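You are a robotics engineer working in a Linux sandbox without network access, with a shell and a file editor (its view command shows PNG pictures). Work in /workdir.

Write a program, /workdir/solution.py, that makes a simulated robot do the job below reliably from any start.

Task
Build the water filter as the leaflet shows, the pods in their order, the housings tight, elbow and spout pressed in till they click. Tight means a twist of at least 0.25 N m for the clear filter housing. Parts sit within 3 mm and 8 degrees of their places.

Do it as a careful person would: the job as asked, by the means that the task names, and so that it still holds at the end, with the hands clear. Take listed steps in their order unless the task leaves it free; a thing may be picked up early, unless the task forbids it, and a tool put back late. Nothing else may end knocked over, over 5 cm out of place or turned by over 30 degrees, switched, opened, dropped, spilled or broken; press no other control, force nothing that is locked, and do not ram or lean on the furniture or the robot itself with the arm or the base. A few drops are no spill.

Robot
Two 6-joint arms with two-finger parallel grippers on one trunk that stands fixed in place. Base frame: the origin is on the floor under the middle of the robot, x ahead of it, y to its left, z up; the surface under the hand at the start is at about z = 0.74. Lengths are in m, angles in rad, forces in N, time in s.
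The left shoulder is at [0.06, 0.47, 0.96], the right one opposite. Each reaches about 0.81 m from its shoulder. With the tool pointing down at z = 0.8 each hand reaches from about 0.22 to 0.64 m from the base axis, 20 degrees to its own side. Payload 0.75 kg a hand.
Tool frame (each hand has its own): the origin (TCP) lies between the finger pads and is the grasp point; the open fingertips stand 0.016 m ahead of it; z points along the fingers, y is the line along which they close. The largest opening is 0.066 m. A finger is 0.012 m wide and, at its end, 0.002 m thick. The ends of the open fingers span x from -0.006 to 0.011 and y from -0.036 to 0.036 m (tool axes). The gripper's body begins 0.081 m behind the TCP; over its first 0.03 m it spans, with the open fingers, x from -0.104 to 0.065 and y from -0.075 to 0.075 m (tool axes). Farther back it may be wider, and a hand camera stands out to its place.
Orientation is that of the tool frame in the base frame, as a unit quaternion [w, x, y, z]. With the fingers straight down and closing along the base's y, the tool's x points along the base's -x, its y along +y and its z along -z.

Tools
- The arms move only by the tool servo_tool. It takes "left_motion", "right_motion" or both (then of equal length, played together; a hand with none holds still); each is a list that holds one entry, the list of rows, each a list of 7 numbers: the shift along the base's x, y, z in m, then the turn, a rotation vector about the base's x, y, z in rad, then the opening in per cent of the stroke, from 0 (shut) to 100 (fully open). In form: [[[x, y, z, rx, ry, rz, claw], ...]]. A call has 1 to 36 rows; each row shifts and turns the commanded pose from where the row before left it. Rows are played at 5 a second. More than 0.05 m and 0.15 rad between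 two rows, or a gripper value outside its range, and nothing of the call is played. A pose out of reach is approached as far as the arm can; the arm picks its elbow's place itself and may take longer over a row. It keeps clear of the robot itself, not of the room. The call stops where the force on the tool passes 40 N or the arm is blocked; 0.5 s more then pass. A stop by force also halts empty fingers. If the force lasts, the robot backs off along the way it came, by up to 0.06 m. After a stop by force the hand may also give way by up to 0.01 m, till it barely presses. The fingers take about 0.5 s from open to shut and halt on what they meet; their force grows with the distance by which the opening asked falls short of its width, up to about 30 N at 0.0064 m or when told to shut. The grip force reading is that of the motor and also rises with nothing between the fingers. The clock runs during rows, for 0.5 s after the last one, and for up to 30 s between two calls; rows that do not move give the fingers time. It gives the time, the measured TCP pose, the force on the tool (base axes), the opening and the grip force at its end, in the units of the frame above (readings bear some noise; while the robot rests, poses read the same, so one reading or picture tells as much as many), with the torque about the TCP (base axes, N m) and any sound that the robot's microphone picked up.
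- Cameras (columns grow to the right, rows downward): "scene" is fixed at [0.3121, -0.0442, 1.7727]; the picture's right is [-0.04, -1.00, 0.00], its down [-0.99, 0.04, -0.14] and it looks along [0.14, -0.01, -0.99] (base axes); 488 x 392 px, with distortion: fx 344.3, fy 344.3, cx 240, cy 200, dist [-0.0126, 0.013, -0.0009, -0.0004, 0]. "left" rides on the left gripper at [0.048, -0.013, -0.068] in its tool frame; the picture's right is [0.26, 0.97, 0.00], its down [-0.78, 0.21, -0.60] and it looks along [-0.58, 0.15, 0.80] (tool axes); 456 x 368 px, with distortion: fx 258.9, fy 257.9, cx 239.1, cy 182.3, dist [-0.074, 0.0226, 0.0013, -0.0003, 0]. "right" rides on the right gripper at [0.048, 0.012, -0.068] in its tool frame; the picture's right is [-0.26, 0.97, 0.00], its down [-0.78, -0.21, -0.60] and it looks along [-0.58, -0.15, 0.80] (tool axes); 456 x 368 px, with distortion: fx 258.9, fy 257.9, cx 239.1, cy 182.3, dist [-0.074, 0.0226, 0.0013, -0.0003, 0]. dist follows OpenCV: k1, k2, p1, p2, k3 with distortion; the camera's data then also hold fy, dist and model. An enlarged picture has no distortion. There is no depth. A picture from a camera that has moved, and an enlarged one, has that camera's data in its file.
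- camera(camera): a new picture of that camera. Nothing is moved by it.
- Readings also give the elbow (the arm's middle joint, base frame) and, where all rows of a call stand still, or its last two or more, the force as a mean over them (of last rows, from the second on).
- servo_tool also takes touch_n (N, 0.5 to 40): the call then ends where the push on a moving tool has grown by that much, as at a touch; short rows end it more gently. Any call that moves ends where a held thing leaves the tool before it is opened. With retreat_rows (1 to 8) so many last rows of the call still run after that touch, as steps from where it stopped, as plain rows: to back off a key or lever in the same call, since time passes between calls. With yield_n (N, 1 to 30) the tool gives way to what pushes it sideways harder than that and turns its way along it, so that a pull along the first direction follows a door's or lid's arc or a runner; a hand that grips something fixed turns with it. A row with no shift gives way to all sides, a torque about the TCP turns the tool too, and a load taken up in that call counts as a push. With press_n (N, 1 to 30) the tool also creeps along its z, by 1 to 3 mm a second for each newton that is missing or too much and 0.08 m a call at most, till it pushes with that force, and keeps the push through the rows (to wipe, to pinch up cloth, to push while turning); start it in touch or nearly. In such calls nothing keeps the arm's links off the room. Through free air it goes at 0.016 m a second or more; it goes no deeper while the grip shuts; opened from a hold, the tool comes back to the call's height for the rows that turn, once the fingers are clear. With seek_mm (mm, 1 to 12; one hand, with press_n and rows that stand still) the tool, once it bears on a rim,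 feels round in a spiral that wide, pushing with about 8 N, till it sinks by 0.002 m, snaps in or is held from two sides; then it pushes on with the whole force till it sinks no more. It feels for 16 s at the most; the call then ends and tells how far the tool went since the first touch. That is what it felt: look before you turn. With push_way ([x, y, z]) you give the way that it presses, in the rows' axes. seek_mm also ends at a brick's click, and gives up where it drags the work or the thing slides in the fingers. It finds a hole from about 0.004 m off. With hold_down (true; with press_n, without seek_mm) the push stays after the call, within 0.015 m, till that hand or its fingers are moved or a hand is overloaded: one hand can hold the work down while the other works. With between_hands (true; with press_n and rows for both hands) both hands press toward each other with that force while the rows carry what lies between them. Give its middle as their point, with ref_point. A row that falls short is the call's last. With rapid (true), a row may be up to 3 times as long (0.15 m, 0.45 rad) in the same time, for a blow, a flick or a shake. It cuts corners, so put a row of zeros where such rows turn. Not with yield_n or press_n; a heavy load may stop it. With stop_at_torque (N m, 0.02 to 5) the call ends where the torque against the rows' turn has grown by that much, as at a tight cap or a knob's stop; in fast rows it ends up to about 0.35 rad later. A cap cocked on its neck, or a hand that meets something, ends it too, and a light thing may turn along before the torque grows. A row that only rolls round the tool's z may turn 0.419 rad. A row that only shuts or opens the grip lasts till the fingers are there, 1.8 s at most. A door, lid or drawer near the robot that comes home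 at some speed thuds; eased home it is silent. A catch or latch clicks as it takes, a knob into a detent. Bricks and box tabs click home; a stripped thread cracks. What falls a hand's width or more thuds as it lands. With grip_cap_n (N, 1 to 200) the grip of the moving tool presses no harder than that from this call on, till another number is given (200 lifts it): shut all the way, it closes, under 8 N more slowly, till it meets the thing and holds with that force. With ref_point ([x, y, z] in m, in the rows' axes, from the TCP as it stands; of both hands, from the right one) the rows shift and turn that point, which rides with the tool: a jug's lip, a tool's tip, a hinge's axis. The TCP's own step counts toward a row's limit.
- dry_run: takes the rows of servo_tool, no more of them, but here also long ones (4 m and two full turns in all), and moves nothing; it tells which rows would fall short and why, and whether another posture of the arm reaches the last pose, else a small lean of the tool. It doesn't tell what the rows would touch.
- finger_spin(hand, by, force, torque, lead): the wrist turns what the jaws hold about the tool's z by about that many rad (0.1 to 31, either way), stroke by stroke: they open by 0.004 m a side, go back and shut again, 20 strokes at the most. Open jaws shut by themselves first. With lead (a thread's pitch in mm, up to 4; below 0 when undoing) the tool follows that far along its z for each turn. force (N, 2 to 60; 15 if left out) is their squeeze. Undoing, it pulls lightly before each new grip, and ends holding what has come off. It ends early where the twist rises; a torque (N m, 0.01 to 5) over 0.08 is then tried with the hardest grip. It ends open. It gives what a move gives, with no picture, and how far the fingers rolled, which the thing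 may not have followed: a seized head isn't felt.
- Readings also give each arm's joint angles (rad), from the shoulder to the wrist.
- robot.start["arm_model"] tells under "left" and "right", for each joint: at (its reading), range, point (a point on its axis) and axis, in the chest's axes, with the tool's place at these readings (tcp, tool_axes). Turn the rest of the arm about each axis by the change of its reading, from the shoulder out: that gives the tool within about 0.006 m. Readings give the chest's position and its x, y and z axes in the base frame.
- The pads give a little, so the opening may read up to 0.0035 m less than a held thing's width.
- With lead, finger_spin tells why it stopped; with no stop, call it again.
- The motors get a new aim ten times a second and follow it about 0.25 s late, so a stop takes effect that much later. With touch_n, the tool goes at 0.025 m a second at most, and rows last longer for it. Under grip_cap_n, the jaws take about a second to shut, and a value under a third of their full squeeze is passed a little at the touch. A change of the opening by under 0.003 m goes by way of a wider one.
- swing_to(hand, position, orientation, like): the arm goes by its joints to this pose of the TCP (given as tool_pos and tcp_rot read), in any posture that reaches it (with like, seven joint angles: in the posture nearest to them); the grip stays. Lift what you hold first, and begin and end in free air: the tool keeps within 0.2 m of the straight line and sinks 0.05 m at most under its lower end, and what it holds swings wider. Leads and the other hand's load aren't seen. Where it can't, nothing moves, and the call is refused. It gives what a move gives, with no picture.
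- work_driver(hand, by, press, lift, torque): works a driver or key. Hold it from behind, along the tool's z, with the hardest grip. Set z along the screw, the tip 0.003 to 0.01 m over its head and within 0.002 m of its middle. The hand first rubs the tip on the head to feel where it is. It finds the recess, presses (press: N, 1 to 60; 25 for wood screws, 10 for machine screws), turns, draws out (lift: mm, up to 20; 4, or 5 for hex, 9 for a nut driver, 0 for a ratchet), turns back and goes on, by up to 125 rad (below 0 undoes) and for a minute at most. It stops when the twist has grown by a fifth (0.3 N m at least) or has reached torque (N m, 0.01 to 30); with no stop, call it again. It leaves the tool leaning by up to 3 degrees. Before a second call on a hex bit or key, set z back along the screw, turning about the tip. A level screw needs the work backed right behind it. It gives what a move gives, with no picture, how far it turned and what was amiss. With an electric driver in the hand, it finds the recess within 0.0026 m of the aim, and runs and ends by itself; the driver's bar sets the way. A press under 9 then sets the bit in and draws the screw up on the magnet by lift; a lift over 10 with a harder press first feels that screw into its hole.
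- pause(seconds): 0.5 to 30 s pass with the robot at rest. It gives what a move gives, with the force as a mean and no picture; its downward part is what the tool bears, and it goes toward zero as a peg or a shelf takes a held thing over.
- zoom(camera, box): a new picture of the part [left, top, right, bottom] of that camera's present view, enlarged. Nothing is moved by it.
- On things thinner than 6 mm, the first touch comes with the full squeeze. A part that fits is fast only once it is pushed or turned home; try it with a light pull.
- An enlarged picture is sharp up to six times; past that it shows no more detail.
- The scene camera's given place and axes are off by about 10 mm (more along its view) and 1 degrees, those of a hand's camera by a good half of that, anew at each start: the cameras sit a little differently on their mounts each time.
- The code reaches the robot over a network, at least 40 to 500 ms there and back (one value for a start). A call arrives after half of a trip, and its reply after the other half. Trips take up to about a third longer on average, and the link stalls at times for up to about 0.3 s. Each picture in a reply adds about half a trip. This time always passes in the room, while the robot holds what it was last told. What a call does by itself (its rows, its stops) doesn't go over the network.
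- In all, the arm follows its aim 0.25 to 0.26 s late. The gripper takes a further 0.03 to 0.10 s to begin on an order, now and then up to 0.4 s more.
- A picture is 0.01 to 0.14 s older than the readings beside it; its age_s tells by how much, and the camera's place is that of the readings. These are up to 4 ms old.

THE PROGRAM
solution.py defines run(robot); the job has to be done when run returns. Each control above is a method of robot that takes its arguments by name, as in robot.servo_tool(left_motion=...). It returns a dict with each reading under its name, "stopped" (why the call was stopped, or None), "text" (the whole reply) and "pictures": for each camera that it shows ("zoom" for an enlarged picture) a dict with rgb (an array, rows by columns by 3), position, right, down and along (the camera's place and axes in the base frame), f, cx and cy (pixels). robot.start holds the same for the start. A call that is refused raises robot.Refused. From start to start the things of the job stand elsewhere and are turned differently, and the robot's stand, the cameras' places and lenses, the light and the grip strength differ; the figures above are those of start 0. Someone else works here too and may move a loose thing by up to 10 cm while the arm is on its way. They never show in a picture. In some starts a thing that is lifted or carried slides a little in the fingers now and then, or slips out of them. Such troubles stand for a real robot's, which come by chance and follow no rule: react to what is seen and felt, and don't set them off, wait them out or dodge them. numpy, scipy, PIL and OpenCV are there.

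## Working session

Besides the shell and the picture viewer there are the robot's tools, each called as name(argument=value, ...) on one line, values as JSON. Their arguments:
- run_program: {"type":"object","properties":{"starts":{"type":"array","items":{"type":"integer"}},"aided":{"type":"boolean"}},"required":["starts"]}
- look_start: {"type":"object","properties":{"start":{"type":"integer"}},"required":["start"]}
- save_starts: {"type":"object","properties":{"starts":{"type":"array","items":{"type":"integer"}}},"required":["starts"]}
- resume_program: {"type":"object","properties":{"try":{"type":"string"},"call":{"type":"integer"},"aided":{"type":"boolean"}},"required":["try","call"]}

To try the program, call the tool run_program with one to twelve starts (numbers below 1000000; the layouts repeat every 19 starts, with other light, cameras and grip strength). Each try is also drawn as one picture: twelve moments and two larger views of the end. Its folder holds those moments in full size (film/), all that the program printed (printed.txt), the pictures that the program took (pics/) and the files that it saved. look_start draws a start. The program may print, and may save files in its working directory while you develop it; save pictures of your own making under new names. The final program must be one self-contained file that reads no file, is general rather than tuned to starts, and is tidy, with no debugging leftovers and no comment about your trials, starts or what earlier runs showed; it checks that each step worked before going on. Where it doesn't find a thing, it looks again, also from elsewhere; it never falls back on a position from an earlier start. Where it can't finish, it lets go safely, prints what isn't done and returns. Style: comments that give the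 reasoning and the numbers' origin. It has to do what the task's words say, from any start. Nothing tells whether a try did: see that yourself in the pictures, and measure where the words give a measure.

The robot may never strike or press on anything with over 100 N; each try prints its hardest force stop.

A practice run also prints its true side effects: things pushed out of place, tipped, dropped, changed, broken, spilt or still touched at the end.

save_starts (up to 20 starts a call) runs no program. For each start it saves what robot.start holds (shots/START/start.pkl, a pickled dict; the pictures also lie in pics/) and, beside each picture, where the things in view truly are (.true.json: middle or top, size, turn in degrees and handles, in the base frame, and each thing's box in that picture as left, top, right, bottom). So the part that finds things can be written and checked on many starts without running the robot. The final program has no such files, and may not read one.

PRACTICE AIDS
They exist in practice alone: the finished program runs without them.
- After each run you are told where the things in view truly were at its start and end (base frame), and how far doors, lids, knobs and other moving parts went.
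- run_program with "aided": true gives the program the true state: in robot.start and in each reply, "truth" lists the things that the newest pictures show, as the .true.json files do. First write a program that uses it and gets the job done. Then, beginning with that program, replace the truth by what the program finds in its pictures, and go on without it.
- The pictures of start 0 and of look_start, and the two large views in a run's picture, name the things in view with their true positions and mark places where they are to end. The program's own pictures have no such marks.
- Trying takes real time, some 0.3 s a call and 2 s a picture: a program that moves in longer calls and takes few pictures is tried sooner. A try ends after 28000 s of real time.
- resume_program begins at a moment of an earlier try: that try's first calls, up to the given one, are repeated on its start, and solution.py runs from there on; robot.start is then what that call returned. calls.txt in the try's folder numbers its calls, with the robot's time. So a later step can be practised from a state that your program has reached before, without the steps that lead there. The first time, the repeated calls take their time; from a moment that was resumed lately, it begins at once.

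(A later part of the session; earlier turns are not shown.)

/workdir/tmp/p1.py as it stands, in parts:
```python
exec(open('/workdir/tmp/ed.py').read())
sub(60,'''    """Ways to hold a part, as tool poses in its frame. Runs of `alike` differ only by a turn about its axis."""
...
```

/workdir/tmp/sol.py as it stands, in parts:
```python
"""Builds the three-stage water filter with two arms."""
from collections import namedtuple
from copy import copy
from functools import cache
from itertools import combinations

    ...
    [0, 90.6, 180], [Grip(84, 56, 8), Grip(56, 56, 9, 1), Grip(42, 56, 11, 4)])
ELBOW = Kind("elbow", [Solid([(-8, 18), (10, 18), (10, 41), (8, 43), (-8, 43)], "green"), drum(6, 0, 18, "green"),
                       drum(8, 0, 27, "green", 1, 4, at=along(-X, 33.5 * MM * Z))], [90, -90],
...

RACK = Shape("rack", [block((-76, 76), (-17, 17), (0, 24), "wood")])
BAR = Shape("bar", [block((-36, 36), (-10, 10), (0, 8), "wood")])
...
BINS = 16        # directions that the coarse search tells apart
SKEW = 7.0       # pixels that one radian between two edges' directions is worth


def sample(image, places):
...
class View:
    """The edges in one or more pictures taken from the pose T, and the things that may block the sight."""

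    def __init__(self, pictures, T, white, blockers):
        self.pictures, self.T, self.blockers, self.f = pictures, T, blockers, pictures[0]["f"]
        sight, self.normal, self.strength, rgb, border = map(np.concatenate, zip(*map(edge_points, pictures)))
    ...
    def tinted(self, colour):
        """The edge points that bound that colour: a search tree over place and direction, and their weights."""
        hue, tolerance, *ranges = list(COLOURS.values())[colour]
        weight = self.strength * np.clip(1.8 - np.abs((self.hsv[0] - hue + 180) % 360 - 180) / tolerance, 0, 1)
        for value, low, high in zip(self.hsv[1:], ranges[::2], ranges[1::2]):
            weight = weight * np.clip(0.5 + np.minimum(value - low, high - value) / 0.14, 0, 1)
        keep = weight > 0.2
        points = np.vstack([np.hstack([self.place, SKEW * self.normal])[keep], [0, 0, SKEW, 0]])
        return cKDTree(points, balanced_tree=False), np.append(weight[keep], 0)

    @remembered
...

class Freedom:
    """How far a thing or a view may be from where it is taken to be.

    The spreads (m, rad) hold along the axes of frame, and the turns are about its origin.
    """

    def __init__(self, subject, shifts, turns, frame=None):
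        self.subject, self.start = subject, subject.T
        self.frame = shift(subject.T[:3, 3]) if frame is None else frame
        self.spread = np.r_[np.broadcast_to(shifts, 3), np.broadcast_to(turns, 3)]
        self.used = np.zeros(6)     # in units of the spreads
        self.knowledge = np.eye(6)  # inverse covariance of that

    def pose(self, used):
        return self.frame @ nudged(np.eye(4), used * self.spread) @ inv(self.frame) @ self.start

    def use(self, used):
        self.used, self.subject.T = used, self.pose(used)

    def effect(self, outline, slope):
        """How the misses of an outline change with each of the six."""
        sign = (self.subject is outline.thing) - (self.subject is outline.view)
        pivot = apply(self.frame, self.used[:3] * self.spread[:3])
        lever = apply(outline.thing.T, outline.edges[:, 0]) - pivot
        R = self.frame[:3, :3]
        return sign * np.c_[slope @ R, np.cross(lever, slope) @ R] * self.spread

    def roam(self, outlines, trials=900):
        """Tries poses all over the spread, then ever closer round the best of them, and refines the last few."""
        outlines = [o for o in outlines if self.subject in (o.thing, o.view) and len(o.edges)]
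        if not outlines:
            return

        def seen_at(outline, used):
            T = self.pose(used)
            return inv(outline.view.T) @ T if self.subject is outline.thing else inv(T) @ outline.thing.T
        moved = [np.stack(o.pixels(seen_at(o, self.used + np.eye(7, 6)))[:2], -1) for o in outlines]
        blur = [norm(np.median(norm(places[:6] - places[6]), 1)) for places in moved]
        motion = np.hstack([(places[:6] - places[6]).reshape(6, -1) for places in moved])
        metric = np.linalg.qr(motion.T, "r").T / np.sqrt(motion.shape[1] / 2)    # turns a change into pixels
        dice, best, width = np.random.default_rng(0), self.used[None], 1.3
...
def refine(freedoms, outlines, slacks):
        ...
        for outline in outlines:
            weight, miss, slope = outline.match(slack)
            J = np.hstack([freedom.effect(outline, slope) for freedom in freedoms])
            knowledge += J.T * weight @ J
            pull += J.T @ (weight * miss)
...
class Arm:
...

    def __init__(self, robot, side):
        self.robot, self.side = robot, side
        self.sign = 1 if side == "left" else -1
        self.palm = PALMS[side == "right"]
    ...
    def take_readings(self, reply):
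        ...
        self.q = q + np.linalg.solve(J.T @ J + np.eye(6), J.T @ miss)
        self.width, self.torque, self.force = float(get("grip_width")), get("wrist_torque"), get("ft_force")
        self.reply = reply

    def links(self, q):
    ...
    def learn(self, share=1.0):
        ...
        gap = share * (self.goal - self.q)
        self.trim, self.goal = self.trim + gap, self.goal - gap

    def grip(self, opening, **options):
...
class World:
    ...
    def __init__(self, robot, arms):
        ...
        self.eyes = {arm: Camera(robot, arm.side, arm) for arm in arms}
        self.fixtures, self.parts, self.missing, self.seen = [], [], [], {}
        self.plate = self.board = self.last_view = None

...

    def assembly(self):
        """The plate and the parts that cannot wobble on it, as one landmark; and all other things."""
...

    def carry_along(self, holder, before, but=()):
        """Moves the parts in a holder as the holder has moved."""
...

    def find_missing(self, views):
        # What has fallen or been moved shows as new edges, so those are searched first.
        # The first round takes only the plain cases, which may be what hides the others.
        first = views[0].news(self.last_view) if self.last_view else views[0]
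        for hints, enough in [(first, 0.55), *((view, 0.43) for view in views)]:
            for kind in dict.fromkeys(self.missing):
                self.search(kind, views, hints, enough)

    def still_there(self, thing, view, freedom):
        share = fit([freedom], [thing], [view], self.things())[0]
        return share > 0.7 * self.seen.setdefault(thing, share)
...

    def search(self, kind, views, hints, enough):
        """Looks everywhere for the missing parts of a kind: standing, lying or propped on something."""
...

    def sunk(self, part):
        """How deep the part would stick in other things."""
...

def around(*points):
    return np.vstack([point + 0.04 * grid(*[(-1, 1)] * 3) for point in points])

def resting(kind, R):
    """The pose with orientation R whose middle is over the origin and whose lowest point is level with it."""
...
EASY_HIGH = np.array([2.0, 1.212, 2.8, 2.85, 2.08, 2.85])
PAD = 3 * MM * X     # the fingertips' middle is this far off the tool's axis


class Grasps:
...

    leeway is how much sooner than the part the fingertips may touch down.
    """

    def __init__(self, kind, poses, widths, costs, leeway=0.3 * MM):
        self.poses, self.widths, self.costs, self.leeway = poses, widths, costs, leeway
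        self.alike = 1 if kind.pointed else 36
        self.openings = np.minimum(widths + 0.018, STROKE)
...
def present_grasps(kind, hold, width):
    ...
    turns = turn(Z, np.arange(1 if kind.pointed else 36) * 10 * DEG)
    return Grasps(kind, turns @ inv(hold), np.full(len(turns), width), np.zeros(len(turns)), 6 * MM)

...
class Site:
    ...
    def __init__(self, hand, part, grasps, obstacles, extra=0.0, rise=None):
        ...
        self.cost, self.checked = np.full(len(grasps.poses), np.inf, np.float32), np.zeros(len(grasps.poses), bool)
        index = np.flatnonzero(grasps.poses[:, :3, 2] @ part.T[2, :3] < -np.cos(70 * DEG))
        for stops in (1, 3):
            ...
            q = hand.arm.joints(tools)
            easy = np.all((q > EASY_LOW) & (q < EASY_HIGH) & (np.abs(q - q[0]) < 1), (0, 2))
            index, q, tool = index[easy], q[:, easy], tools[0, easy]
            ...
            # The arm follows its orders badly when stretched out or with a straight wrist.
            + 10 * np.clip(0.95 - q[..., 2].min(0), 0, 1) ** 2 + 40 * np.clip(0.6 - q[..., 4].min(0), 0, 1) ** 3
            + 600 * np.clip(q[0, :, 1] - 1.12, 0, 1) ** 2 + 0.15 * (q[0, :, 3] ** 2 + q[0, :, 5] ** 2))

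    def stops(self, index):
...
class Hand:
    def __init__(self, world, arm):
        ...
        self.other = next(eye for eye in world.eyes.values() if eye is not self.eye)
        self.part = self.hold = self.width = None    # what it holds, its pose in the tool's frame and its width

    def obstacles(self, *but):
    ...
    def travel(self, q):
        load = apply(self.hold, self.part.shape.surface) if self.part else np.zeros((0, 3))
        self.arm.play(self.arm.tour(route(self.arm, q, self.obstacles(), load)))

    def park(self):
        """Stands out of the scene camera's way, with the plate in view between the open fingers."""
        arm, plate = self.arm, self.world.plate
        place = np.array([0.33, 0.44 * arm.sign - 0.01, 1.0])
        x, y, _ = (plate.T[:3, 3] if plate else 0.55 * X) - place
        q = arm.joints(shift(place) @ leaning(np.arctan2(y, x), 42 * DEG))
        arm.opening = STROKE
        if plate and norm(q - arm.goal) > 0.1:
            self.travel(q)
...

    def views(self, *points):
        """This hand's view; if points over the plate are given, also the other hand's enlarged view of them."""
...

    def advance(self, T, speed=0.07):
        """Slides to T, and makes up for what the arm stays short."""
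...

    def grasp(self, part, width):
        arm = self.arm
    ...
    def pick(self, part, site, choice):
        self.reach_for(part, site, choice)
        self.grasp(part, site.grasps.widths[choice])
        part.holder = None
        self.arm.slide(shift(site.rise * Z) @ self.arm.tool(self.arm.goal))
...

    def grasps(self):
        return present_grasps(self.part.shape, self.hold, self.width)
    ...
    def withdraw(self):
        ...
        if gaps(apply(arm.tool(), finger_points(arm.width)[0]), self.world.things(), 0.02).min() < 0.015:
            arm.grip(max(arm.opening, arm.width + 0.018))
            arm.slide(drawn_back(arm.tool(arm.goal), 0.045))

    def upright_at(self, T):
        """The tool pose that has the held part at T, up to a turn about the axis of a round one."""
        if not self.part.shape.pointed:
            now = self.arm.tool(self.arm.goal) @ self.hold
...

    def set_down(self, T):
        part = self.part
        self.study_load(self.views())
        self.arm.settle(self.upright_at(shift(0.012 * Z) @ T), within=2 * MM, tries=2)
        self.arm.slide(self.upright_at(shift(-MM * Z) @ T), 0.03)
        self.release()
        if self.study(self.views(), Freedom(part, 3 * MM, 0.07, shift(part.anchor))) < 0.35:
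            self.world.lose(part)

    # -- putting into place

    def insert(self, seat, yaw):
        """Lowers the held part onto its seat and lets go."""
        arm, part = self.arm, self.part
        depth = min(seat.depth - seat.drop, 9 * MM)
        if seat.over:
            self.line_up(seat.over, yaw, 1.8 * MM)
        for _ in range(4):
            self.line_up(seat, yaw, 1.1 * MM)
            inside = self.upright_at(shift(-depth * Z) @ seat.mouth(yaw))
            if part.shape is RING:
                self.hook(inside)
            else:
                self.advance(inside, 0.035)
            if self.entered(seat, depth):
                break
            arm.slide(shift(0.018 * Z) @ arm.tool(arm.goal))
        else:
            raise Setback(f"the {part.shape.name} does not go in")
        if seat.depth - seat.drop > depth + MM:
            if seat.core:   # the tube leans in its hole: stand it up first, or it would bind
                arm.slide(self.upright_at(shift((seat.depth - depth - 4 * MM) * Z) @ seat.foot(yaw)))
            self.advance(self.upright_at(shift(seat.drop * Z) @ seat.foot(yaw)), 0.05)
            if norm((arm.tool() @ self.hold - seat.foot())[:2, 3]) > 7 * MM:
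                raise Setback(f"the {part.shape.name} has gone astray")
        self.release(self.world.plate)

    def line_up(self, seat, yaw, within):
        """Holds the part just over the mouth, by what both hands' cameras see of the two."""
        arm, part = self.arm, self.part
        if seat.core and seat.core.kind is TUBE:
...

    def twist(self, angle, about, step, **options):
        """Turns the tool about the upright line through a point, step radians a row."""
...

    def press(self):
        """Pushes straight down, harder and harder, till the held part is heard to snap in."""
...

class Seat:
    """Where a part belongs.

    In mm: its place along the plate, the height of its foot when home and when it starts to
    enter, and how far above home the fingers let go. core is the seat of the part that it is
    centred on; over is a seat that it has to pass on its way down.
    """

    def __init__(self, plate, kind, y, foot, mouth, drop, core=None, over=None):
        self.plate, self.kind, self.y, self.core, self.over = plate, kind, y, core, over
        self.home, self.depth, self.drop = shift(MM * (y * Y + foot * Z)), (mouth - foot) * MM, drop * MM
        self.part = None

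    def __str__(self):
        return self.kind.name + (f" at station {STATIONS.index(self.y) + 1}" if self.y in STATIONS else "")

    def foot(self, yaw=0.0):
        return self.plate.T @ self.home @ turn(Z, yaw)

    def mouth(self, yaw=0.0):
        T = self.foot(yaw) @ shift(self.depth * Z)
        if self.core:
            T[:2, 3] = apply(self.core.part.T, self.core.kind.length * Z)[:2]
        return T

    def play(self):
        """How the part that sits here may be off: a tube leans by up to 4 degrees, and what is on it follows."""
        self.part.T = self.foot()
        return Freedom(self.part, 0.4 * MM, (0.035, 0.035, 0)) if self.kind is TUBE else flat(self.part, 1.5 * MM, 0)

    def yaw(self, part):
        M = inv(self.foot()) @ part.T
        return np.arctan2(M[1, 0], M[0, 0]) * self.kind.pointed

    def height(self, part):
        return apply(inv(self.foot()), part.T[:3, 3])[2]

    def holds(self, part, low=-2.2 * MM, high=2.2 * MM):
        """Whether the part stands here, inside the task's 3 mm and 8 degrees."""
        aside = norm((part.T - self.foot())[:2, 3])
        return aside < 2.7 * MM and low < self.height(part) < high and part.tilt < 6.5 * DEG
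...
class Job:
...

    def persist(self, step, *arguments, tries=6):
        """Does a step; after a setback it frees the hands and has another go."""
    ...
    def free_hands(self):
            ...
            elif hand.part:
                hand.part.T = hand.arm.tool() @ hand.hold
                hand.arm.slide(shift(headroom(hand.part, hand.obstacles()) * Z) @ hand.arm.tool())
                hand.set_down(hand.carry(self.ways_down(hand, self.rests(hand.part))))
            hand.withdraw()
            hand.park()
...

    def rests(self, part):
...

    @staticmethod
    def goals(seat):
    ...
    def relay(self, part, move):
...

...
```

```bash
cd /workdir && cp -r parts tmp/parts_027 && cp exp/dev.py tmp/dev_027.py && cat > tmp/e.py <<'E'
exec(open('tmp/ed.py').read())
between(25,'ELBOW = Kind','RACK = Shape','''ELBOW = Kind("elbow", [Solid([(-8, 18), (10, 18), (10, 40.2), (8, 42.2), (-8, 42.2)], "green"), drum(6, 0, 18, "green"),
                       drum(8, 0, 27, "green", 1, 4, at=along(-X, 32.7 * MM * Z))], [92, -92],
             [Grip(32.5, 20, 9, bearings=[*range(-30, 40, 10), *range(150, 220, 10)]),
              Grip(32.7, 37, 12, 1.5, bearings=(90, -90), aside=-8.5)], pointed=True)
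BEND = [(0, 0, 42), *((x + 25 * np.cos(a), 0, 119.3 + 25 * np.sin(a)) for x, begin in ((-25, 0), (-31, 90))
                      for a in (begin + np.linspace(0, 90, 5)) * DEG), (-56, 0, 109)]
SPOUT = Kind("spout", [Solid([(-8, 18), (10, 18), (10, 40.2), (8, 42.2), (-8, 42.2)]), drum(6, 0, 18),
                       *(rod(a, b, 4.8) for a, b in zip(BEND, BEND[1:]))],
             [92, -92], [Grip(31, 20, 9), Grip(31, 20, 12, 1.5)], pointed=True)

''')
sub(30,'''        hue, tolerance, *ranges = list(COLOURS.values())[colour]
        weight = self.strength * np.clip(1.8 - np.abs((self.hsv[0] - hue + 180) % 360 - 180) / tolerance, 0, 1)
        for value, low, high in zip(self.hsv[1:], ranges[::2], ranges[1::2]):
            weight = weight * np.clip(0.5 + np.minimum(value - low, high - value) / 0.14, 0, 1)
''','''        hue, tolerance, *ranges = list(COLOURS.values())[colour]
        weight = np.clip(1.8 - np.abs((self.hsv[0] - hue + 180) % 360 - 180) / tolerance, 0, 1)
        for value, low, high in zip(self.hsv[1:], ranges[::2], ranges[1::2]):
            weight = weight * np.clip(0.5 + np.minimum(value - low, high - value) / 0.14, 0, 1)
        if self.shaded:
            weight = np.maximum(weight, 0.8 * np.clip((0.55 - self.hsv[2]) / 0.2, 0, 1))
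        weight = weight * self.strength
''')
sub(30,'''and the things that may block the sight."""

''','''and the things that may block the sight."""
    shaded = False      # in the hand's own shadow, a dark edge may be of any colour

''')
sub(30,'''            weight, miss, slope = outline.match(slack)
            J =''','''            weight, miss, slope = outline.match(slack)
            weight = weight / (1 + weight.sum() / WORTH)
            J =''')
sub(30,'''directions is worth
''','''directions is worth
WORTH = 30       # the errors along an outline go together, so it tells no more than this many points
''')
E
python tmp/e.py && python build.py exp/dev.py && cat > tmp/c9.py <<'E'
exec(open('/workdir/tmp/dl.py').read())
from collections import defaultdict
import re
np.set_printoptions(precision=2)
# in-hand: own view alone (started from a disturbed hold) against the median two-view hold
D=defaultdict(lambda:defaultdict(list));rng=np.random.default_rng(0)
for r in sys.argv[1:]:
    L=open(f'runs/027_start{r}/log.txt').read().splitlines()
    for i,l in enumerate(L):
        if 'entered -> True' not in l:continue
        c=[int(x.split()[0]) for x in L[:i] if ' study ' in x and int(x.split()[0])<int(l.split()[0])][-1]
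        h,views,fr,cur=_load(f'runs/027_start{r}/v/{c:04d}.pkl');p=h.part;T0=h.arm.tool()@h.hold;v=views[0];k=p.shape.name.split()[-1]
        T1=h.arm.tool()@nudged(np.eye(4),rng.normal(size=6)*[.8e-3,.5e-3,.8e-3,.01,.015,.01])@h.hold
        for sh,WORTH in((0,1e9),(1,1e9),(1,30),(1,8)):
            v.shaded=sh;v.memo={};p.T=T1
            s=fit([Freedom(p,np.array([2,.6,2])*MM,(.02,.06,.02),h.arm.tool()@shift(PAD+.01*Z))],[p],[v],h.world.things())[0]
            D[k][sh,WORTH].append((s,norm((p.T-T0)[:3,3])*1e3,angle_between(p.T[:3,2],T0[:3,2])/DEG))
for k in D:print(k,len(D[k][1,30]),' | '.join('sh %.2f/%.2f d %.1f/%.1f a %.1f/%.1f'%(np.median(a[:,0]),a[:,0].min(),a[:,1].mean(),a[:,1].max(),a[:,2].mean(),a[:,2].max()) for a in map(np.array,D[k].values())))
E
time python tmp/c9.py 20 21 23 24 27 28 29
```

```text
ring 21 sh 0.91/0.86 d 0.2/0.5 a 0.2/0.6 | sh 0.92/0.87 d 0.1/0.5 a 0.2/0.6 | sh 0.91/0.87 d 0.2/0.6 a 0.2/0.5 | sh 0.90/0.85 d 0.3/0.8 a 0.4/0.9
tube 21 sh 0.75/0.68 d 0.7/1.9 a 0.7/1.8 | sh 0.75/0.68 d 0.7/1.9 a 0.7/1.8 | sh 0.75/0.67 d 0.6/1.7 a 0.5/1.1 | sh 0.75/0.66 d 0.7/1.5 a 0.4/1.1
cartridge 15 sh 0.67/0.49 d 0.3/1.9 a 0.4/1.3 | sh 0.73/0.59 d 0.3/1.8 a 0.2/0.8 | sh 0.73/0.59 d 0.3/1.7 a 0.3/0.8 | sh 0.70/0.58 d 0.5/1.6 a 0.4/1.2
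pod 29 sh 0.71/0.58 d 0.7/4.1 a 0.4/1.9 | sh 0.72/0.64 d 0.4/4.0 a 0.3/1.7 | sh 0.72/0.63 d 0.5/3.9 a 0.3/1.0 | sh 0.71/0.63 d 0.6/3.6 a 0.5/1.3
cap 20 sh 0.65/0.47 d 0.3/1.8 a 0.5/1.1 | sh 0.67/0.51 d 0.2/1.3 a 0.5/1.1 | sh 0.67/0.51 d 0.3/0.9 a 0.5/1.1 | sh 0.66/0.47 d 0.5/1.0 a 0.6/1.3
housing 15 sh 0.66/0.53 d 0.4/2.5 a 0.2/0.9 | sh 0.66/0.53 d 0.4/2.5 a 0.2/0.9 | sh 0.66/0.53 d 0.4/2.4 a 0.2/1.0 | sh 0.66/0.53 d 0.4/2.2 a 0.3/0.4
elbow 2 sh 0.55/0.47 d 1.0/1.5 a 1.6/2.1 | sh 0.62/0.58 d 0.9/1.1 a 1.4/1.8 | sh 0.61/0.57 d 0.9/1.3 a 1.1/1.2 | sh 0.59/0.53 d 1.2/1.2 a 0.8/1.1
spout 39 sh 0.71/0.63 d 1.3/3.2 a 3.9/6.9 | sh 0.71/0.63 d 1.3/3.2 a 3.9/6.9 | sh 0.70/0.62 d 1.2/3.0 a 2.8/5.7 | sh 0.66/0.57 d 1.1/2.7 a 1.9/3.6
real	0m33.591s
user	0m32.619s
sys	0m0.674s
```

```bash
cd /workdir && sed -i 's/^WORTH = 30 /WORTH = 20 /' parts/30_vision.py && python build.py exp/dev.py && cat > tmp/c10.py <<'E'
exec(open('/workdir/tmp/dl.py').read())
ims=[]
for r in sys.argv[1:]:
    L=open(f'runs/027_start{r}/log.txt').read().splitlines()
    for i,l in enumerate(L):
        if 'entered -> True' not in l or not ('pod' in L[i-1] or 'spout' in L[i-1] and len(ims)<3):continue
        c=[int(x.split()[0]) for x in L[:i] if ' study ' in x and int(x.split()[0])<int(l.split()[0])][-1]
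        h,views,fr,cur=_load(f'runs/027_start{r}/v/{c:04d}.pkl');p=h.part;T0=p.T=h.arm.tool()@h.hold;v=views[0];v.shaded=1
        s0=Outline(p,v,h.world.things()).match()[0].mean()
        s=fit([Freedom(p,np.array([2,.6,2])*MM,(.02,.06,.02),h.arm.tool()@shift(PAD+.01*Z))],[p],[v],h.world.things())[0]
        d=(inv(h.arm.tool())@(p.T-T0))[:3,3]*1e3
        if norm(d)>2:
            print(r,c,d,s0,s);ims.append(draw(v,[p],h.world.things(),scale=400,about=p.anchor,size=.09));p.T=T0;ims.append(draw(v,[p],h.world.things(),scale=400,about=p.anchor,size=.09))
cv2.imwrite('tmp/a.png',np.hstack([i[:399] for i in ims[:4]]))
E
python tmp/c10.py 20 23 24 28 29 27 21
```

```text
29 425 [ 2.7 -0.   2.8] 0.1858514725517003 0.7762503999401207
21 1033 [ 0.4  0.3 -2.5] 0.641341147199914 0.643044937506844
```

View /workdir/tmp/a.png

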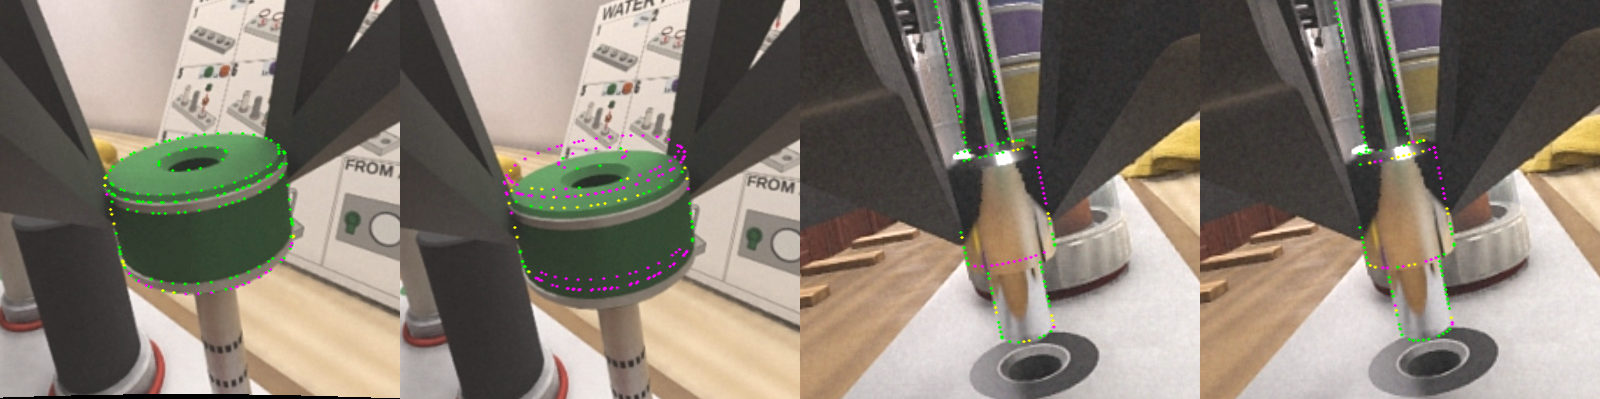

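```bash
cd /workdir && cat > tmp/e.py <<'E'
exec(open('tmp/ed.py').read())
sub(10,'''"""Builds the three-stage water filter with two arms."""
''','''"""Builds the three-stage water filter with two arms."""
import re
''')
# ---- vision
between(30,'class Freedom:','        moved = [np.stack(o.pixels','''class Freedom:
    """How far a thing or a view may be from where it is taken to be; its riders move with it.

    The spreads (m, rad) hold along the axes of frame, and the turns are about its origin.
    """

    def __init__(self, subject, shifts, turns, frame=None, riders=()):
        self.movers = [subject, *riders]
        self.frame = shift(subject.T[:3, 3]) if frame is None else frame
        self.spread = np.r_[np.broadcast_to(shifts, 3), np.broadcast_to(turns, 3)]
        self.used = np.zeros(6)     # in units of the spreads
        self.knowledge = np.eye(6)  # inverse covariance of that

    def change(self, used):
        new, old = (self.frame @ nudged(np.eye(4), amount * self.spread) for amount in (used, self.used))
        return new @ inv(old)

    def use(self, used):
        for mover in self.movers:
            mover.T = self.change(used) @ mover.T
        self.used = used

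    def sense(self, outline):
        return (outline.thing in self.movers) - (outline.view in self.movers)

    def effect(self, outline, slope):
        """How the misses of an outline change with each of the six."""
        pivot = apply(self.frame, self.used[:3] * self.spread[:3])
        lever = apply(outline.thing.T, outline.edges[:, 0]) - pivot
        R = self.frame[:3, :3]
        return self.sense(outline) * np.c_[slope @ R, np.cross(lever, slope) @ R] * self.spread

    def roam(self, outlines, trials=900):
        """Tries poses all over the spread, then ever closer round the best of them, and refines the last few."""
        outlines = [o for o in outlines if self.sense(o) and len(o.edges)]
        if not outlines:
            return

        def seen_at(outline, used):
            change = self.change(used)
            return inv(outline.view.T) @ (change if self.sense(outline) > 0 else inv(change)) @ outline.thing.T
''')
open('parts/30_vision.py','a').write('''

def best_fit(thing, views, others, near, far):
    """Fits a thing within a narrow and a wide freedom; the wide one has to do clearly better. Gives the share."""
    start = thing.T
    share, T = fit([near], [thing], views, others)[0], thing.T
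    thing.T = start
    wide = fit([far], [thing], views, others)[0]
    if wide > share + 0.05:
        return wide
    thing.T = T
    return share
''')
# ---- arm
sub(40,'''    def __init__(self, robot, side):
        self.robot, self.side = robot, side
''','''    def __init__(self, robot, side, sounds):
        self.robot, self.side, self.sounds = robot, side, sounds
''')
sub(40,'''        self.width, self.torque, self.force = float(get("grip_width")), get("wrist_torque"), get("ft_force")
        self.reply = reply
''','''        self.width, self.reply = float(get("grip_width")), reply
        self.sounds += re.findall("snap|click|pop", "".join(re.findall("heard:.*", reply.get("text", ""))))
''')
sub(40,'''        self.trim, self.goal = self.trim + gap, self.goal - gap
''','''        self.goal = self.goal - gap
        if self.adrift:     # then it is the aim that is not where it was thought to be
            self.aim = self.aim - gap
        else:
            self.trim = self.trim + gap
''')
# ---- planning
sub(60,'''    leeway is how much sooner than the part the fingertips may touch down.
    """

    def __init__(self, kind, poses, widths, costs, leeway=0.3 * MM):
        self.poses, self.widths, self.costs, self.leeway = poses, widths, costs, leeway
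''','''    A grasp never turns out quite as planned, so one that has been made may use up the plan's reserves.
    """

    def __init__(self, kind, poses, widths, costs, made=False):
        self.poses, self.widths, self.costs = poses, widths, costs
        self.leeway = (6 if made else 0.3) * MM     # how much sooner than the part the fingertips may touch down
        self.flattest = (82 if made else 70.5) * DEG
        self.low, self.high = np.array([EASY_LOW, EASY_HIGH]) + 0.6 * made * np.array(
            [JOINT_LOW - EASY_LOW, JOINT_HIGH - EASY_HIGH])
''')
sub(60,'np.zeros(len(turns)), 6 * MM)','np.zeros(len(turns)), made=True)')
sub(60,'-np.cos(70 * DEG))','-np.cos(grasps.flattest))')
sub(60,'easy = np.all((q > EASY_LOW) & (q < EASY_HIGH) &','easy = np.all((q > grasps.low) & (q < grasps.high) &')
sub(60,'''            + 10 * np.clip(0.95 - q[..., 2].min(0), 0, 1) ** 2 + 40 * np.clip(0.6 - q[..., 4].min(0), 0, 1) ** 3
            + 600 * np.clip(q[0, :, 1] - 1.12, 0, 1) ** 2 + 0.15 * (q[0, :, 3] ** 2 + q[0, :, 5] ** 2))
''','''            + 40 * np.clip(1 - q[..., 2].min(0), 0, 1) ** 3 + 40 * np.clip(0.6 - q[..., 4].min(0), 0, 1) ** 3
            + 600 * np.clip(q[0, :, 1] - 1.12, 0, 1) ** 2 + 0.15 * (q[0, :, 3] ** 2 + q[0, :, 5] ** 2)
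            # What has gone wrong is better tried from another side.
            + sum(3 * np.exp(-np.sum(((tool - T)[:, :3] / (0.6, 0.6, 0.6, 0.03)) ** 2, (1, 2))) for T in hand.mishaps))
''')
# ---- world
sub(50,'''self.fixtures, self.parts, self.missing, self.seen = [], [], [], {}
''','''self.fixtures, self.parts, self.missing = [], [], []
        self.seen = {}          # how well each thing first showed from above
        self.doubted = []       # parts that a hand came for in vain
''')
between(50,'    def assembly(self):','    def carry_along','''    def assembly(self, *but):
        """The plate with what has been built on it, as one landmark; and all other things."""
        built = [part for part in self.parts if part.done and part not in but]
        solids = [solid.moved(inv(self.plate.T) @ part.T) for part in built for solid in part.shape.solids if solid.opaque]
        return Thing(Shape(PLATE.name, PLATE.solids + solids, 0.05), self.plate.T), self.things(self.plate, *built)

    @staticmethod
    def register(view, base, others):
        """Corrects a distant camera's place by the plate; gives that camera's freedom."""
        freedom = Freedom(view, 3.5 * MM, (0.005, 0.005, 0.02), shift(base.T[:3, 3]))
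        if fit([freedom], [base], [view], others)[0] < 0.3:     # too little of it is in sight
            freedom.use(np.zeros(6))
        return freedom

    def inspect(self, part, freedom=None):
        """Measures a part on the plate with all three cameras, the hands parked; tells whether it is there."""
        base, others = self.assembly(part)
        points = around(apply(part.T, part.shape.box))
        views = [self.view(camera, points) for camera in (self.camera, *self.eyes.values())]
        for view in views:
            self.register(view, base, [part, *others])
        if freedom:
            return fit([freedom], [part], views, [base, *others])[0] > 0.4
        near, far = (Freedom(part, (side, side, up), 2 * side / norm(part.shape.high - part.shape.middle), shift(part.anchor))
                     for side, up in ((2 * MM, 3 * MM), (5 * MM, 15 * MM)))
        return best_fit(part, views, [base, *others], near, far) > 0.4

''')
between(50,'    def find_missing','    def still_there','''    def find_missing(self, views):
        # What has fallen or been moved shows as new edges, so those are searched first. The plain
        # cases, which may be what hides the others, are taken at once; the doubtful ones at the end.
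        found = []
        for hints in [views[0].news(self.last_view) if self.last_view else views[0], *views]:
            for kind in dict.fromkeys(self.missing):
                found += self.search(kind, views, hints)
        self.accept(found, 0.43)

''')
between(50,'    def search(self','    def sunk','''    def search(self, kind, views, hints):
        """Looks everywhere for the missing parts of a kind: standing, lying or propped on something."""
        spots, tried, found = self.area(0.006), [], []
        spots[:, 2] = self.ground(spots)
        yaws = np.linspace(0, 2 * np.pi, 24 if kind.length > 0.04 else 8, endpoint=False)
        # The plate's many edges would crowd out all else, so the spots on top of things have a turn of their own.
        for high, tilt in product((False, True), dict.fromkeys((*kind.rests, 0, 30 * DEG, 52 * DEG))):
            if kind not in self.missing:
                break
            free = spots[((spots[:, 2] > BOARD_TOP + 0.012) == high) & (gaps(spots + 0.012 * Z, self.things()) > 3 * MM)]
            turns = turn(Z, yaws if abs(np.sin(tilt)) > 0.01 or kind.pointed else [0]) @ turn(X, tilt)
            ranked = sweep(kind, hints, (shift(free) @ resting(kind, R) for R in turns), 6)
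            most = len(tried) + 2 + (0 if high else 3 * self.missing.count(kind))
            for score, T in ranked:
                part = Part(kind, T)
                if score < max(0.3, 0.6 * ranked[0][0]) or len(tried) == most:
                    break
                alike = [other.T[:3, 2] @ T[:3, 2] for other in tried if norm(part.middle - other.middle) < 0.02]
                if max(alike, default=0) < 0.9 and self.sunk(part) < 9 * MM:
                    tried.append(Part(kind, T))
                    found.append((self.weigh(part, views), part))
            self.accept(found, 0.66)
        self.accept(found, 0.55)
        return found

    def accept(self, found, enough):
        for share, part in sorted(found, key=lambda pair: -pair[0]):
            share -= 0.08 * sum(norm(part.middle - other.middle) < 0.01 for other in self.doubted)
            apart = all(norm(part.middle - other.middle) > 0.02 for other in self.parts)
            # A boss looks like a housing's collar.
            boss = part.shape is HOUSING and norm(apply(self.plate.T, MM * np.outer(STATIONS, Y)) - part.anchor).min() < 0.02
            if part.shape in self.missing and share > enough and apart and not boss and self.sunk(part) < 5 * MM:
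                if part.shape.two_ended and part.T[:3, 2] @ (Z + 0.2 * X) < 0:
                    part.T = swivel(part.T, part.middle, np.pi * part.T[:3, 0])
                self.add(part)

''')
sub(10,'import combinations','import combinations, product')
between(50,'def around(','def resting','''def around(points):
    """Points that span the given ones with a margin, and the plate below them."""
    below = np.mean(points, 0) * (1 - Z) + PLATE_TOP * Z
    cube = grid(*[(-1, 1)] * 3)
    return np.vstack([below + 0.04 * cube, *(point + 0.015 * cube for point in points)])


''')
# ---- hand
sub(70,'''        self.part = self.hold = self.width = None    # what it holds, its pose in the tool's frame and its width
''','''        # What it holds, that part's pose in the tool's frame, its width and the spot of it between the pads.
        self.part = self.hold = self.width = self.spot = None
        self.mishaps = []       # tool poses at which something went wrong
''')
sub(70,'''        self.arm.play(self.arm.tour(route(self.arm, q, self.obstacles(), load)))
''','''        self.arm.play(self.arm.tour(route(self.arm, q, self.obstacles(), load)))
        if self.part:
            self.part.T = self.arm.tool() @ self.hold

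    def lift(self):
        """Goes up till the fingers and their load are free."""
        arm = self.arm
        rise = headroom(Thing(self.part.shape, arm.tool() @ self.hold), self.obstacles()) if self.part else 0.04
        arm.play([raised(arm, arm.goal, height) for height in arm.tool()[2, 3] + rise * eased(int(rise / 0.012) + 2)])
''')
sub(70,'''        arm.opening = STROKE
        if plate and''','''        arm.opening = 0 if self.part else STROKE
        if plate and''')
between(70,'    def views(self','    def advance','''    def view(self):
        view = self.world.view(self.eye)
        view.shaded = True
        return view

    def sees(self, part, tilt):
        """Measures a loose part, which may be tilted that much more or less; tells whether it is there."""
        freedom = Freedom(part, 3 * MM, (tilt, tilt, 0.08), shift(part.anchor))
        return fit([freedom], [part], [self.view()], self.world.things())[0] > 0.38

    def slippage(self, slide=2 * MM, swing=0.06):
        """How the held part may have moved: along the pads, and about the line between them."""
        return Freedom(self.part, (slide, 0.6 * MM, slide), (0.02, swing, 0.02), self.arm.tool() @ shift(PADS))

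    def study_load(self, view):
        """Measures how the part is held; tells whether it was made out."""
        if self.empty():
            raise Setback(f"the {self.part.shape.name} has slipped out")
        part, tool = self.part, self.arm.tool()
        part.T = tool @ shift(-apply(self.hold, self.spot) * Y) @ self.hold     # the fingers centre it
        seen = best_fit(part, [view], self.world.things(), self.slippage(), self.slippage(9 * MM, 0.25)) > 0.35
        if seen:
            self.hold = inv(tool) @ part.T
        part.T = tool @ self.hold
        return seen

    def study_site(self, spot):
        """Measures the plate round a spot, and the held part, with this hand's camera and from the side."""
        world, own, loads = self.world, self.view(), [self.part] if self.part else []
        if loads and not self.study_load(own):
            raise Setback(f"the {self.part.shape.name} is not as it was taken")
        points = np.vstack([spot + 0.02 * spokes(1, 1), *(apply(part.T, part.shape.box) for part in loads)])
        cameras = [self.other] + [world.camera for part in loads if part.shape.pointed]    # a turn shows from above
        outer = [world.view(camera, around(points)) for camera in cameras]
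        base, others = world.assembly()
        freedoms = [world.register(view, base, others) for view in outer] + [self.slippage() for _ in loads]
        # The plate is taken to be where this arm finds it, so that the arm's small errors drop out.
        whole = Freedom(base, 2 * MM, (0.004, 0.004, 0.012), shift(spot), riders=outer)
        fit([whole], [base, *loads], [own, *outer], others)
        if fit([whole, *freedoms], [base, *loads], [own, *outer], others, roam=False)[0] < 0.25:
            raise Setback("the base plate is not where it was")
        before, world.plate.T = world.plate.T, base.T
        world.carry_along(world.plate, before, loads)
        if loads:
            self.hold = inv(self.arm.tool()) @ self.part.T

    def empty(self):
        return self.part is None or self.arm.width < 0.5 * self.width

    # -- taking up and letting go

    def reach_for(self, part, site, choice, by_plate=False):
        """Brings the open fingers round the part, going by what the hand's camera shows of it, or of the plate."""
        arm = self.arm
        expected = part.T = site.part.T
        arm.opening, site.part = site.grasps.openings[choice], part
        self.travel(arm.follow([site.stops(choice)[1]])[0])
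        level = min(abs(abs(tilt) - part.tilt) for tilt in (0, np.pi, *part.shape.rests)) < 0.01
        for _ in range(3):
            at, back, _ = site.stops(choice)
            arm.settle(back, at, 1.3 * MM, 3)
            if by_plate:
                self.study_site(part.anchor)
            else:
                part.T = expected
                if not self.sees(part, 0.012 if level else 0.06):
                    part.T = expected
                    self.world.doubted.append(part)
                    self.world.lose(part)
                    raise Setback(f"the {part.shape.name} is not where it was")
            if norm((site.stops(choice)[0] - at)[:3, 3]) < 2.2 * MM:
                break
        at = site.stops(choice)[0]
        bite = apply(part.T, part.shape.surface)[:, 2].max() - apply(at, finger_points(arm.width)[0])[:, 2].min()
        # To get a ring that lies flat, the fingertips have to be right down on the ground.
        self.advance(shift(-3 * MM * Z) @ at if bite < 5 * MM else at)

''')
between(70,'    def grasp(self','    def grasps(self','''    def grasp(self, part, site, choice):
        arm, width = self.arm, site.grasps.widths[choice]
        arm.grip(0)
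        if not -4.5 * MM < arm.width - width < 2.5 * MM:     # the pads give, so the opening reads less
            arm.grip(site.grasps.openings[choice])
            raise Setback(f"the fingers did not get the {part.shape.name}")
        self.part, self.width, self.spot = part, width, apply(site.grasps.poses[choice], PADS)
        self.hold = inv(arm.tool()) @ part.T

    def pick(self, part, site, choice):
        self.mishaps.append(site.stops(choice)[0])
        self.reach_for(part, site, choice)
        self.grasp(part, site, choice)
        part.holder = None
        self.arm.slide(shift(site.rise * Z) @ self.arm.tool(self.arm.goal))
        self.study_load(self.view())
        self.mishaps.pop()

''')
sub(60,'''tool's axis
''','''tool's axis
PADS = PAD + 10 * MM * Z
''')
sub(70,'''            arm.grip(max(arm.opening, arm.width + 0.018))
            arm.slide(drawn_back(arm.tool(arm.goal), 0.045))
''','''            arm.grip(max(arm.opening, arm.width + 0.018))
            try:
                arm.slide(drawn_back(arm.tool(arm.goal), 0.045))
            except Setback:
                self.lift()
''')
between(70,'    def set_down','    def twist','''    def set_down(self, T):
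        part = self.part
        self.study_load(self.view())
        self.arm.settle(self.upright_at(shift(0.012 * Z) @ T), within=2 * MM, tries=2)
        self.arm.slide(self.upright_at(shift(-MM * Z) @ T), 0.03)
        self.release()
        self.world.lose(part)       # it may roll or tip, so it is searched for afresh

    # -- putting into place

    def insert(self, seat, yaw):
        """Lowers the held part onto its seat and lets go; tells whether it went in."""
        arm, part = self.arm, self.part
        depth = min(seat.depth - seat.drop, 9 * MM)
        self.study_site(seat.mouth()[:3, 3])
        if part.tilt > 8 * DEG:         # it has swung in the fingers, so the arm's posture must be chosen anew
            return False
        if seat.over:
            self.line_up(seat, shift((seat.over + HOVER) * Z), 1.8 * MM)
        if part.shape is RING:
            self.hook(seat, depth)
        else:
            self.line_up(seat, shift(HOVER * Z) @ turn(Z, yaw), 1.1 * MM)
            self.advance(self.upright_at(shift(-depth * Z) @ seat.mouth(yaw)), 0.035)
        if not self.entered(seat, depth):
            self.mishaps.append(self.upright_at(seat.foot(yaw)))
            return False
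        if seat.depth - seat.drop > depth + MM:
            if seat.column:     # the tube leans in its hole: stand it up first, or it would bind
                arm.slide(self.upright_at(shift((seat.depth - depth - 4 * MM) * Z) @ seat.foot(yaw)))
            self.advance(self.upright_at(shift(seat.drop * Z) @ seat.foot(yaw)), 0.05)
        miss = (seat.foot() - arm.tool() @ self.hold)[:3, 3]
        if norm(miss) > seat.drop + 0.012:
            raise Setback(f"the {part.shape.name} has gone astray")
        if seat.column and norm(miss[:2]) > 1.5 * MM:     # nothing but the hand centres a stack of pods
            arm.settle(self.upright_at(shift(2 * MM * Z) @ seat.foot()), within=1.2 * MM, tries=3)
        self.release(self.world.plate)
        return True

    def line_up(self, seat, offset, within):
        """Holds the part at that offset from the mouth, by what the cameras see of the two."""
        for attempt in range(1, 5):
            self.arm.settle(self.upright_at(seat.mouth() @ offset), within=within, tries=4)
            self.study_site(seat.mouth()[:3, 3])
            miss = inv(seat.mouth() @ offset) @ self.part.T
            if norm(miss[:3, 3] * (1, 1, 0.25)) < within * attempt ** 0.3 and miss[2, 2] > np.cos(3 * DEG):
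                return

    def hook(self, seat, depth):
        """Slips the ring over its boss.

        Lowered level, a ring that is a millimetre off swivels between the pads and hangs on the rim.
        So its near side is dipped and drawn against the boss, which lets the far side pass.
        """
        ahead = unit(np.cross((inv(seat.mouth()) @ self.arm.tool())[:3, 1], Z))
        first, *rest = (shift(forward * MM * ahead + up * Z) @ turn(np.cross(ahead, Z), dip * DEG) for forward, up, dip in (
            (-4.5, HOVER, 10), (-4.5, -3.5 * MM, 10), (3, -3.5 * MM, 10), (1.5, -depth, 0)))     # mm, m, degrees
        self.line_up(seat, first, 1.1 * MM)
        for offset in rest:
            self.arm.slide(self.upright_at(seat.mouth() @ offset), 0.035)

    def entered(self, seat, depth):
        """Whether the part has passed the mouth; if it sits on the rim, it is first stirred a little."""
        arm, part = self.arm, self.part

        def inside():
            return (seat.mouth() - arm.tool() @ self.hold)[2, 3] > 0.5 * depth
        if not inside():
            centre = arm.tool(arm.goal)
            arm.play(arm.follow([*(shift(4 * MM * spokes(1, 0.5)) @ centre), centre]))
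        self.study_site(seat.mouth()[:3, 3])
        return inside() and part.tilt < 11 * DEG and norm((part.T - seat.mouth())[:2, 3]) < 6 * MM

''')
sub(70,'self.grasp(part, site.grasps.widths[choice])\n            try','self.grasp(part, site, choice)\n            try')
between(70,'    def press(self',None,'''    def latched(self):
        """A fitting snaps as it goes home and pops if it comes loose again."""
        return self.arm.sounds[-1:] in (["snap"], ["click"])

    def press(self):
        """Pushes straight down, harder and harder, till the held part is heard to snap in, and lets go."""
        arm = self.arm
        rest, give = arm.aim, -arm.jacobian(arm.q)[2] / STIFFNESS
        for force in range(3, 18, 2):     # it takes about 6 N, and the pads slide at about 15
            if not self.latched():
                arm.send(np.linspace(arm.aim, rest + force * give, 4)[1:])
        arm.opening = self.grasps().openings[0]     # shut fingers would draw it out as the push ends
        arm.send(np.linspace(arm.aim, rest, 4))
        self.release(self.world.plate)
''')
# ---- job
between(80,'class Seat:','    def persist','''class Seat:
    """Where a part belongs.

    In mm: its place along the plate, the height of its foot when home and when it starts to
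    enter, how far above home the fingers let go, and how far above the mouth it has to pass
    over other parts. column holds the seats of the tube that it goes on and of what is on that.
    """

    def __init__(self, plate, kind, y, foot, mouth, drop, over=0, column=()):
        self.plate, self.kind, self.y, self.column = plate, kind, y, column
        self.home = shift(MM * (y * Y + foot * Z))
        self.depth, self.drop, self.over = (mouth - foot) * MM, drop * MM, over * MM
        self.part = None

    def __str__(self):
        return self.kind.name + (f" at station {STATIONS.index(self.y) + 1}" if self.y in STATIONS else "")

    def foot(self, yaw=0.0):
        return self.plate.T @ self.home @ turn(Z, yaw)

    def top(self):
        return apply(self.part.T, self.kind.length * Z)

    def mouth(self, yaw=0.0):
        T = self.foot(yaw) @ shift(self.depth * Z)
        if self.column:
            T[:2, 3] = self.column[0].top()[:2]
        return T

    def yaw(self, T):
        M = inv(self.foot()) @ T
        return np.arctan2(M[1, 0], M[0, 0]) * self.kind.pointed

    def height(self, part):
        return apply(inv(self.foot()), part.T[:3, 3])[2]

    def aside(self, part):
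        return apply(inv(self.foot()), part.anchor) * (1 - Z)

    def holds(self, part, low=-2.2 * MM, high=2.2 * MM):
        """Whether the part stands here, inside the task's 3 mm and 8 degrees."""
        return norm(self.aside(part)) < 2.5 * MM + 2 * MM * (self.kind is TUBE) and (
            low < self.height(part) < high and part.tilt < 6.5 * DEG)

    def take(self, part):
        """Counts the part as done. Only what is on a tube has play to the side."""
        offset = self.aside(part) * bool(self.column) - SCREWED * (self.kind is HOUSING) * Z
        self.part, part.done, part.T = part, True, self.foot() @ shift(offset)


def leaflet_seats(plate):
    """All seats in the leaflet's order."""
    seats = [Seat(plate, RING, y, 0, BOSS, 5.5) for y in STATIONS]      # the fingertips reach below a ring
    seats += [Seat(plate, TUBE, y, 0, BOSS, 1) for y in STATIONS]
    for kind, y in (*zip(CARTRIDGES, STATIONS), *product(PODS, STATIONS[2:]), *product([CAP], STATIONS)):
        column = [seat for seat in seats if seat.y == y and seat.kind is not RING]
        foot = BOSS + sum(seat.kind.length for seat in column[1:]) / MM
        seats.append(Seat(plate, kind, y, foot, TUBE.length / MM, 0.5, column=column))
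    # A housing's home here is where it lands on the thread. The middle one is turned while there is most room.
    seats += [Seat(plate, HOUSING, y, 10.3, BOSS, -0.5, over=96) for y in sorted(STATIONS, key=abs)]
    return seats + [Seat(plate, kind, y, -STEM, 0, 3) for kind, y in zip((ELBOW, SPOUT), PORTS)]


class Job:
    def __init__(self, robot):
        self.sounds = []
        arms = [Arm(robot, side, self.sounds) for side in ("left", "right")]
        self.world = World(robot, arms)
        self.hands = [Hand(self.world, arm) for arm in arms]
        self.seats = []

''')
sub(80,'''                hand.part.T = hand.arm.tool() @ hand.hold
                hand.arm.slide(shift(headroom(hand.part, hand.obstacles()) * Z) @ hand.arm.tool())
                hand.set_down(hand.carry(self.ways_down(hand, self.rests(hand.part))))
''','''                hand.lift()
                hand.study_load(hand.view())
                hand.set_down(hand.carry(self.ways_down(hand, self.rests(hand.part, anyhow=True))))
''')
between(80,'    def rests(self','    @staticmethod','''    def rests(self, part, anyhow=False):
        """Free poses on the board for a part that has to change hands or be taken another way.

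        anyhow adds, as a last resort, poses with its present tilt.
        """
        world, kind = self.world, part.shape
        things = [thing for thing in world.things(part) if thing.shape not in (BOARD, TABLE)]
        loose = [other for other in world.parts if other is not part and not other.holder]
        spots = apply(world.board.T, grid(np.arange(-0.14, 0.05, 0.02), np.arange(-0.32, 0.33, 0.02), [0]))
        # A ring is much easier to take from a bar than from the board.
        targets = [(bar.T @ shift(BAR.high[2] * Z), REGRIP) for bar in world.fixtures if kind is RING and bar.shape is BAR
                   and all(norm(other.middle - bar.middle) > 0.05 for other in world.parts if other is not part)]
        attitudes = [(turn(X, tilt), REGRIP * (1 + (kind is RING))) for tilt in kind.rests]
        for R, cost in attitudes + [(pose(part.T[:3, :3]), 10 * REGRIP)] * anyhow:
            lying = abs(R[2, 2]) < 0.9999
            for yaw in np.arange(0, 360, 30 if lying else 360) * DEG:
                poses = shift(spots) @ resting(kind, turn(Z, yaw) @ R)
                points = apply(poses, kind.surface[::4])
                room, elbow_room = (gaps(points.reshape(-1, 3), group, reach).reshape(len(poses), -1).min(1)
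                                    for group, reach in ((things, 0.04), (loose, 0.1)))
                room = np.minimum(room, (BOARD.high - np.abs(apply(inv(world.board.T), points)))[..., :2].min((1, 2)))
                costs = np.where(room > 0.012, cost + 2 * lying + 60 * (0.04 - room) + 30 * (0.1 - elbow_room), np.inf)
                targets += [(poses[k], costs[k]) for k in peaks(-costs, spots, 0.05, 30)]
        return targets

''')
sub(80,'''        hand.set_down(hand.carry(self.ways_down(hand, [(target.T, 0)])))
        hand.park()
''','''        hand.set_down(hand.carry(self.ways_down(hand, [(target.T, 0)])))
        hand.park()
        self.world.survey()
''')
between(80,'    def fetch_early','    def occupant','''    def fetch_early(self):
        """Brings to the front what would be hard to get at behind the growing filter."""
        self.world.survey()
        kinds = [seat.kind for seat in self.seats]
        for part in sorted((part for part in self.world.parts if not part.holder), key=self.access):
            earlier = self.seats[:kinds.index(part.shape) + kinds.count(part.shape) - 1]
            used = [other for other in self.world.parts if other.shape in kinds[:kinds.index(part.shape)]]
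            later = self.access(part, without=used, added=[Thing(seat.kind, seat.foot()) for seat in earlier])
            if later > 2 * REGRIP and part in self.world.parts:
                self.uncover(part)
            if later > REGRIP and part in self.world.parts and self.access(part) + REGRIP < later:
                self.move_aside(part)

''')
sub(80,'views += hand.views()','views.append(self.world.view(hand.eye))')
between(80,'    def bring(self','    def build(self','''    def gauge(self, seat):
        """Measures how the seat's tube leans. It has about a millimetre of play in the boss and in each part on it."""
        tube, foot = seat.column[0].part, seat.column[0].foot()[:3, 3]
        guide = seat.column[-1].top() - foot if seat.column[1:] else 2 * BOSS * MM * Z
        tube.T = along(guide, foot)
        freedom = Freedom(tube, (0.4 * MM, 0.4 * MM, 0.4 * MM), np.array([1, 1, 0]) * MM / guide[2])
        if not self.world.inspect(tube, freedom):
            freedom.use(np.zeros(6))

    def place(self, part, move, seat):
        hand = move.sites[0].hand
        for _ in range(4):
            if seat.column:
                hand.park()
                self.gauge(seat)
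            if not hand.part:
                hand.pick(part, move.sites[0], move.choices[0])
            if hand.insert(seat, seat.yaw(hand.carry(self.ways_down(hand, self.goals(seat))))):
                return
            hand.lift()
        raise Setback(f"the {seat} does not go in")

    def bring(self, seat):
        """Gets a part to stand in the seat."""
        for _ in range(8):
            self.free_hands()
            there = self.occupant(seat)
            # A housing may have been screwed down already, and a fitting stands higher till it is pressed in.
            if there and seat.holds(there, -2.2 * MM - SCREWED * (seat.kind is HOUSING), (2.2 + 3 * seat.kind.pointed) * MM):
                return there
            self.world.survey()
            if not self.candidates(seat):
                self.look_round()
            for part in [there] if there else self.candidates(seat):
                self.uncover(part)
                move, direct = self.plan(part, [seat]) if part in self.world.parts else (NO_MOVE, False)
                if move is not NO_MOVE:
                    break
            else:
                raise Setback(f"no {seat.kind.name} is within reach")
            if direct:
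                self.place(part, move, seat)
            else:
                self.relay(part, move)
        raise Setback(f"the {seat} does not sit right")

    def screw_on(self, seat, part):
        height = seat.height(part)
        part.T = seat.foot() @ shift(height * Z)
        move, angle = self.stroke(part, -159 * DEG)
        move.sites[0].hand.screw(part, move, angle, (min(height, 0) + SCREWED - MM) / PITCH * 2 * np.pi)
        self.free_hands()
        part.T = seat.foot() @ shift(-0.7 * SCREWED * Z)
        if not (self.world.inspect(part) and seat.holds(part, -SCREWED - 2.5 * MM, -SCREWED + 1.8 * MM)):
            raise Setback(f"the {seat} is stuck short of its ring")

    def snap_in(self, seat, part):
        """Turns a fitting in its port till it points at the robot, and presses it home."""
        for _ in range(6):
            yaw = seat.yaw(part.T)
            if self.hands[0].latched() and seat.holds(part) and abs(yaw) < 5 * DEG:
                return
            # The long spout has to swing round on the side away from the housings.
            outward = np.sign(seat.y) * np.pi / 2 * (seat.kind is SPOUT)
            wanted, part.T = wrap(-yaw - outward) + outward, seat.foot(yaw) @ shift(MM * Z)
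            move, angle = self.stroke(part, wanted)
            hand = move.sites[0].hand
            hand.reach_for(part, move.sites[0], move.choices[0], by_plate=True)
            hand.grasp(part, move.sites[0], move.choices[0])
            hand.twist(angle, part.T[:3, 3], 0.1)
            for _ in range(3 * (angle == wanted)):
                hand.study_site(part.anchor)
                if abs(seat.yaw(part.T)) < 2.5 * DEG:
                    hand.press()
                    break
                hand.twist(-seat.yaw(part.T), part.T[:3, 3], 0.03)
            else:
                hand.release(self.world.plate)
            self.free_hands()
            if not self.world.inspect(part):
                break
        raise Setback(f"the {seat} has not clicked home")

    def fill(self, seat):
        part = self.bring(seat)
        if seat.kind is HOUSING:
            self.screw_on(seat, part)
        elif seat.kind.pointed:
            self.snap_in(seat, part)
        seat.take(part)
        self.sounds.clear()

''')
E
python tmp/e.py && python build.py && python -m pyflakes tmp/sol.py 2>&1 | head
```

```text
python3.13: No module named pyflakes
```

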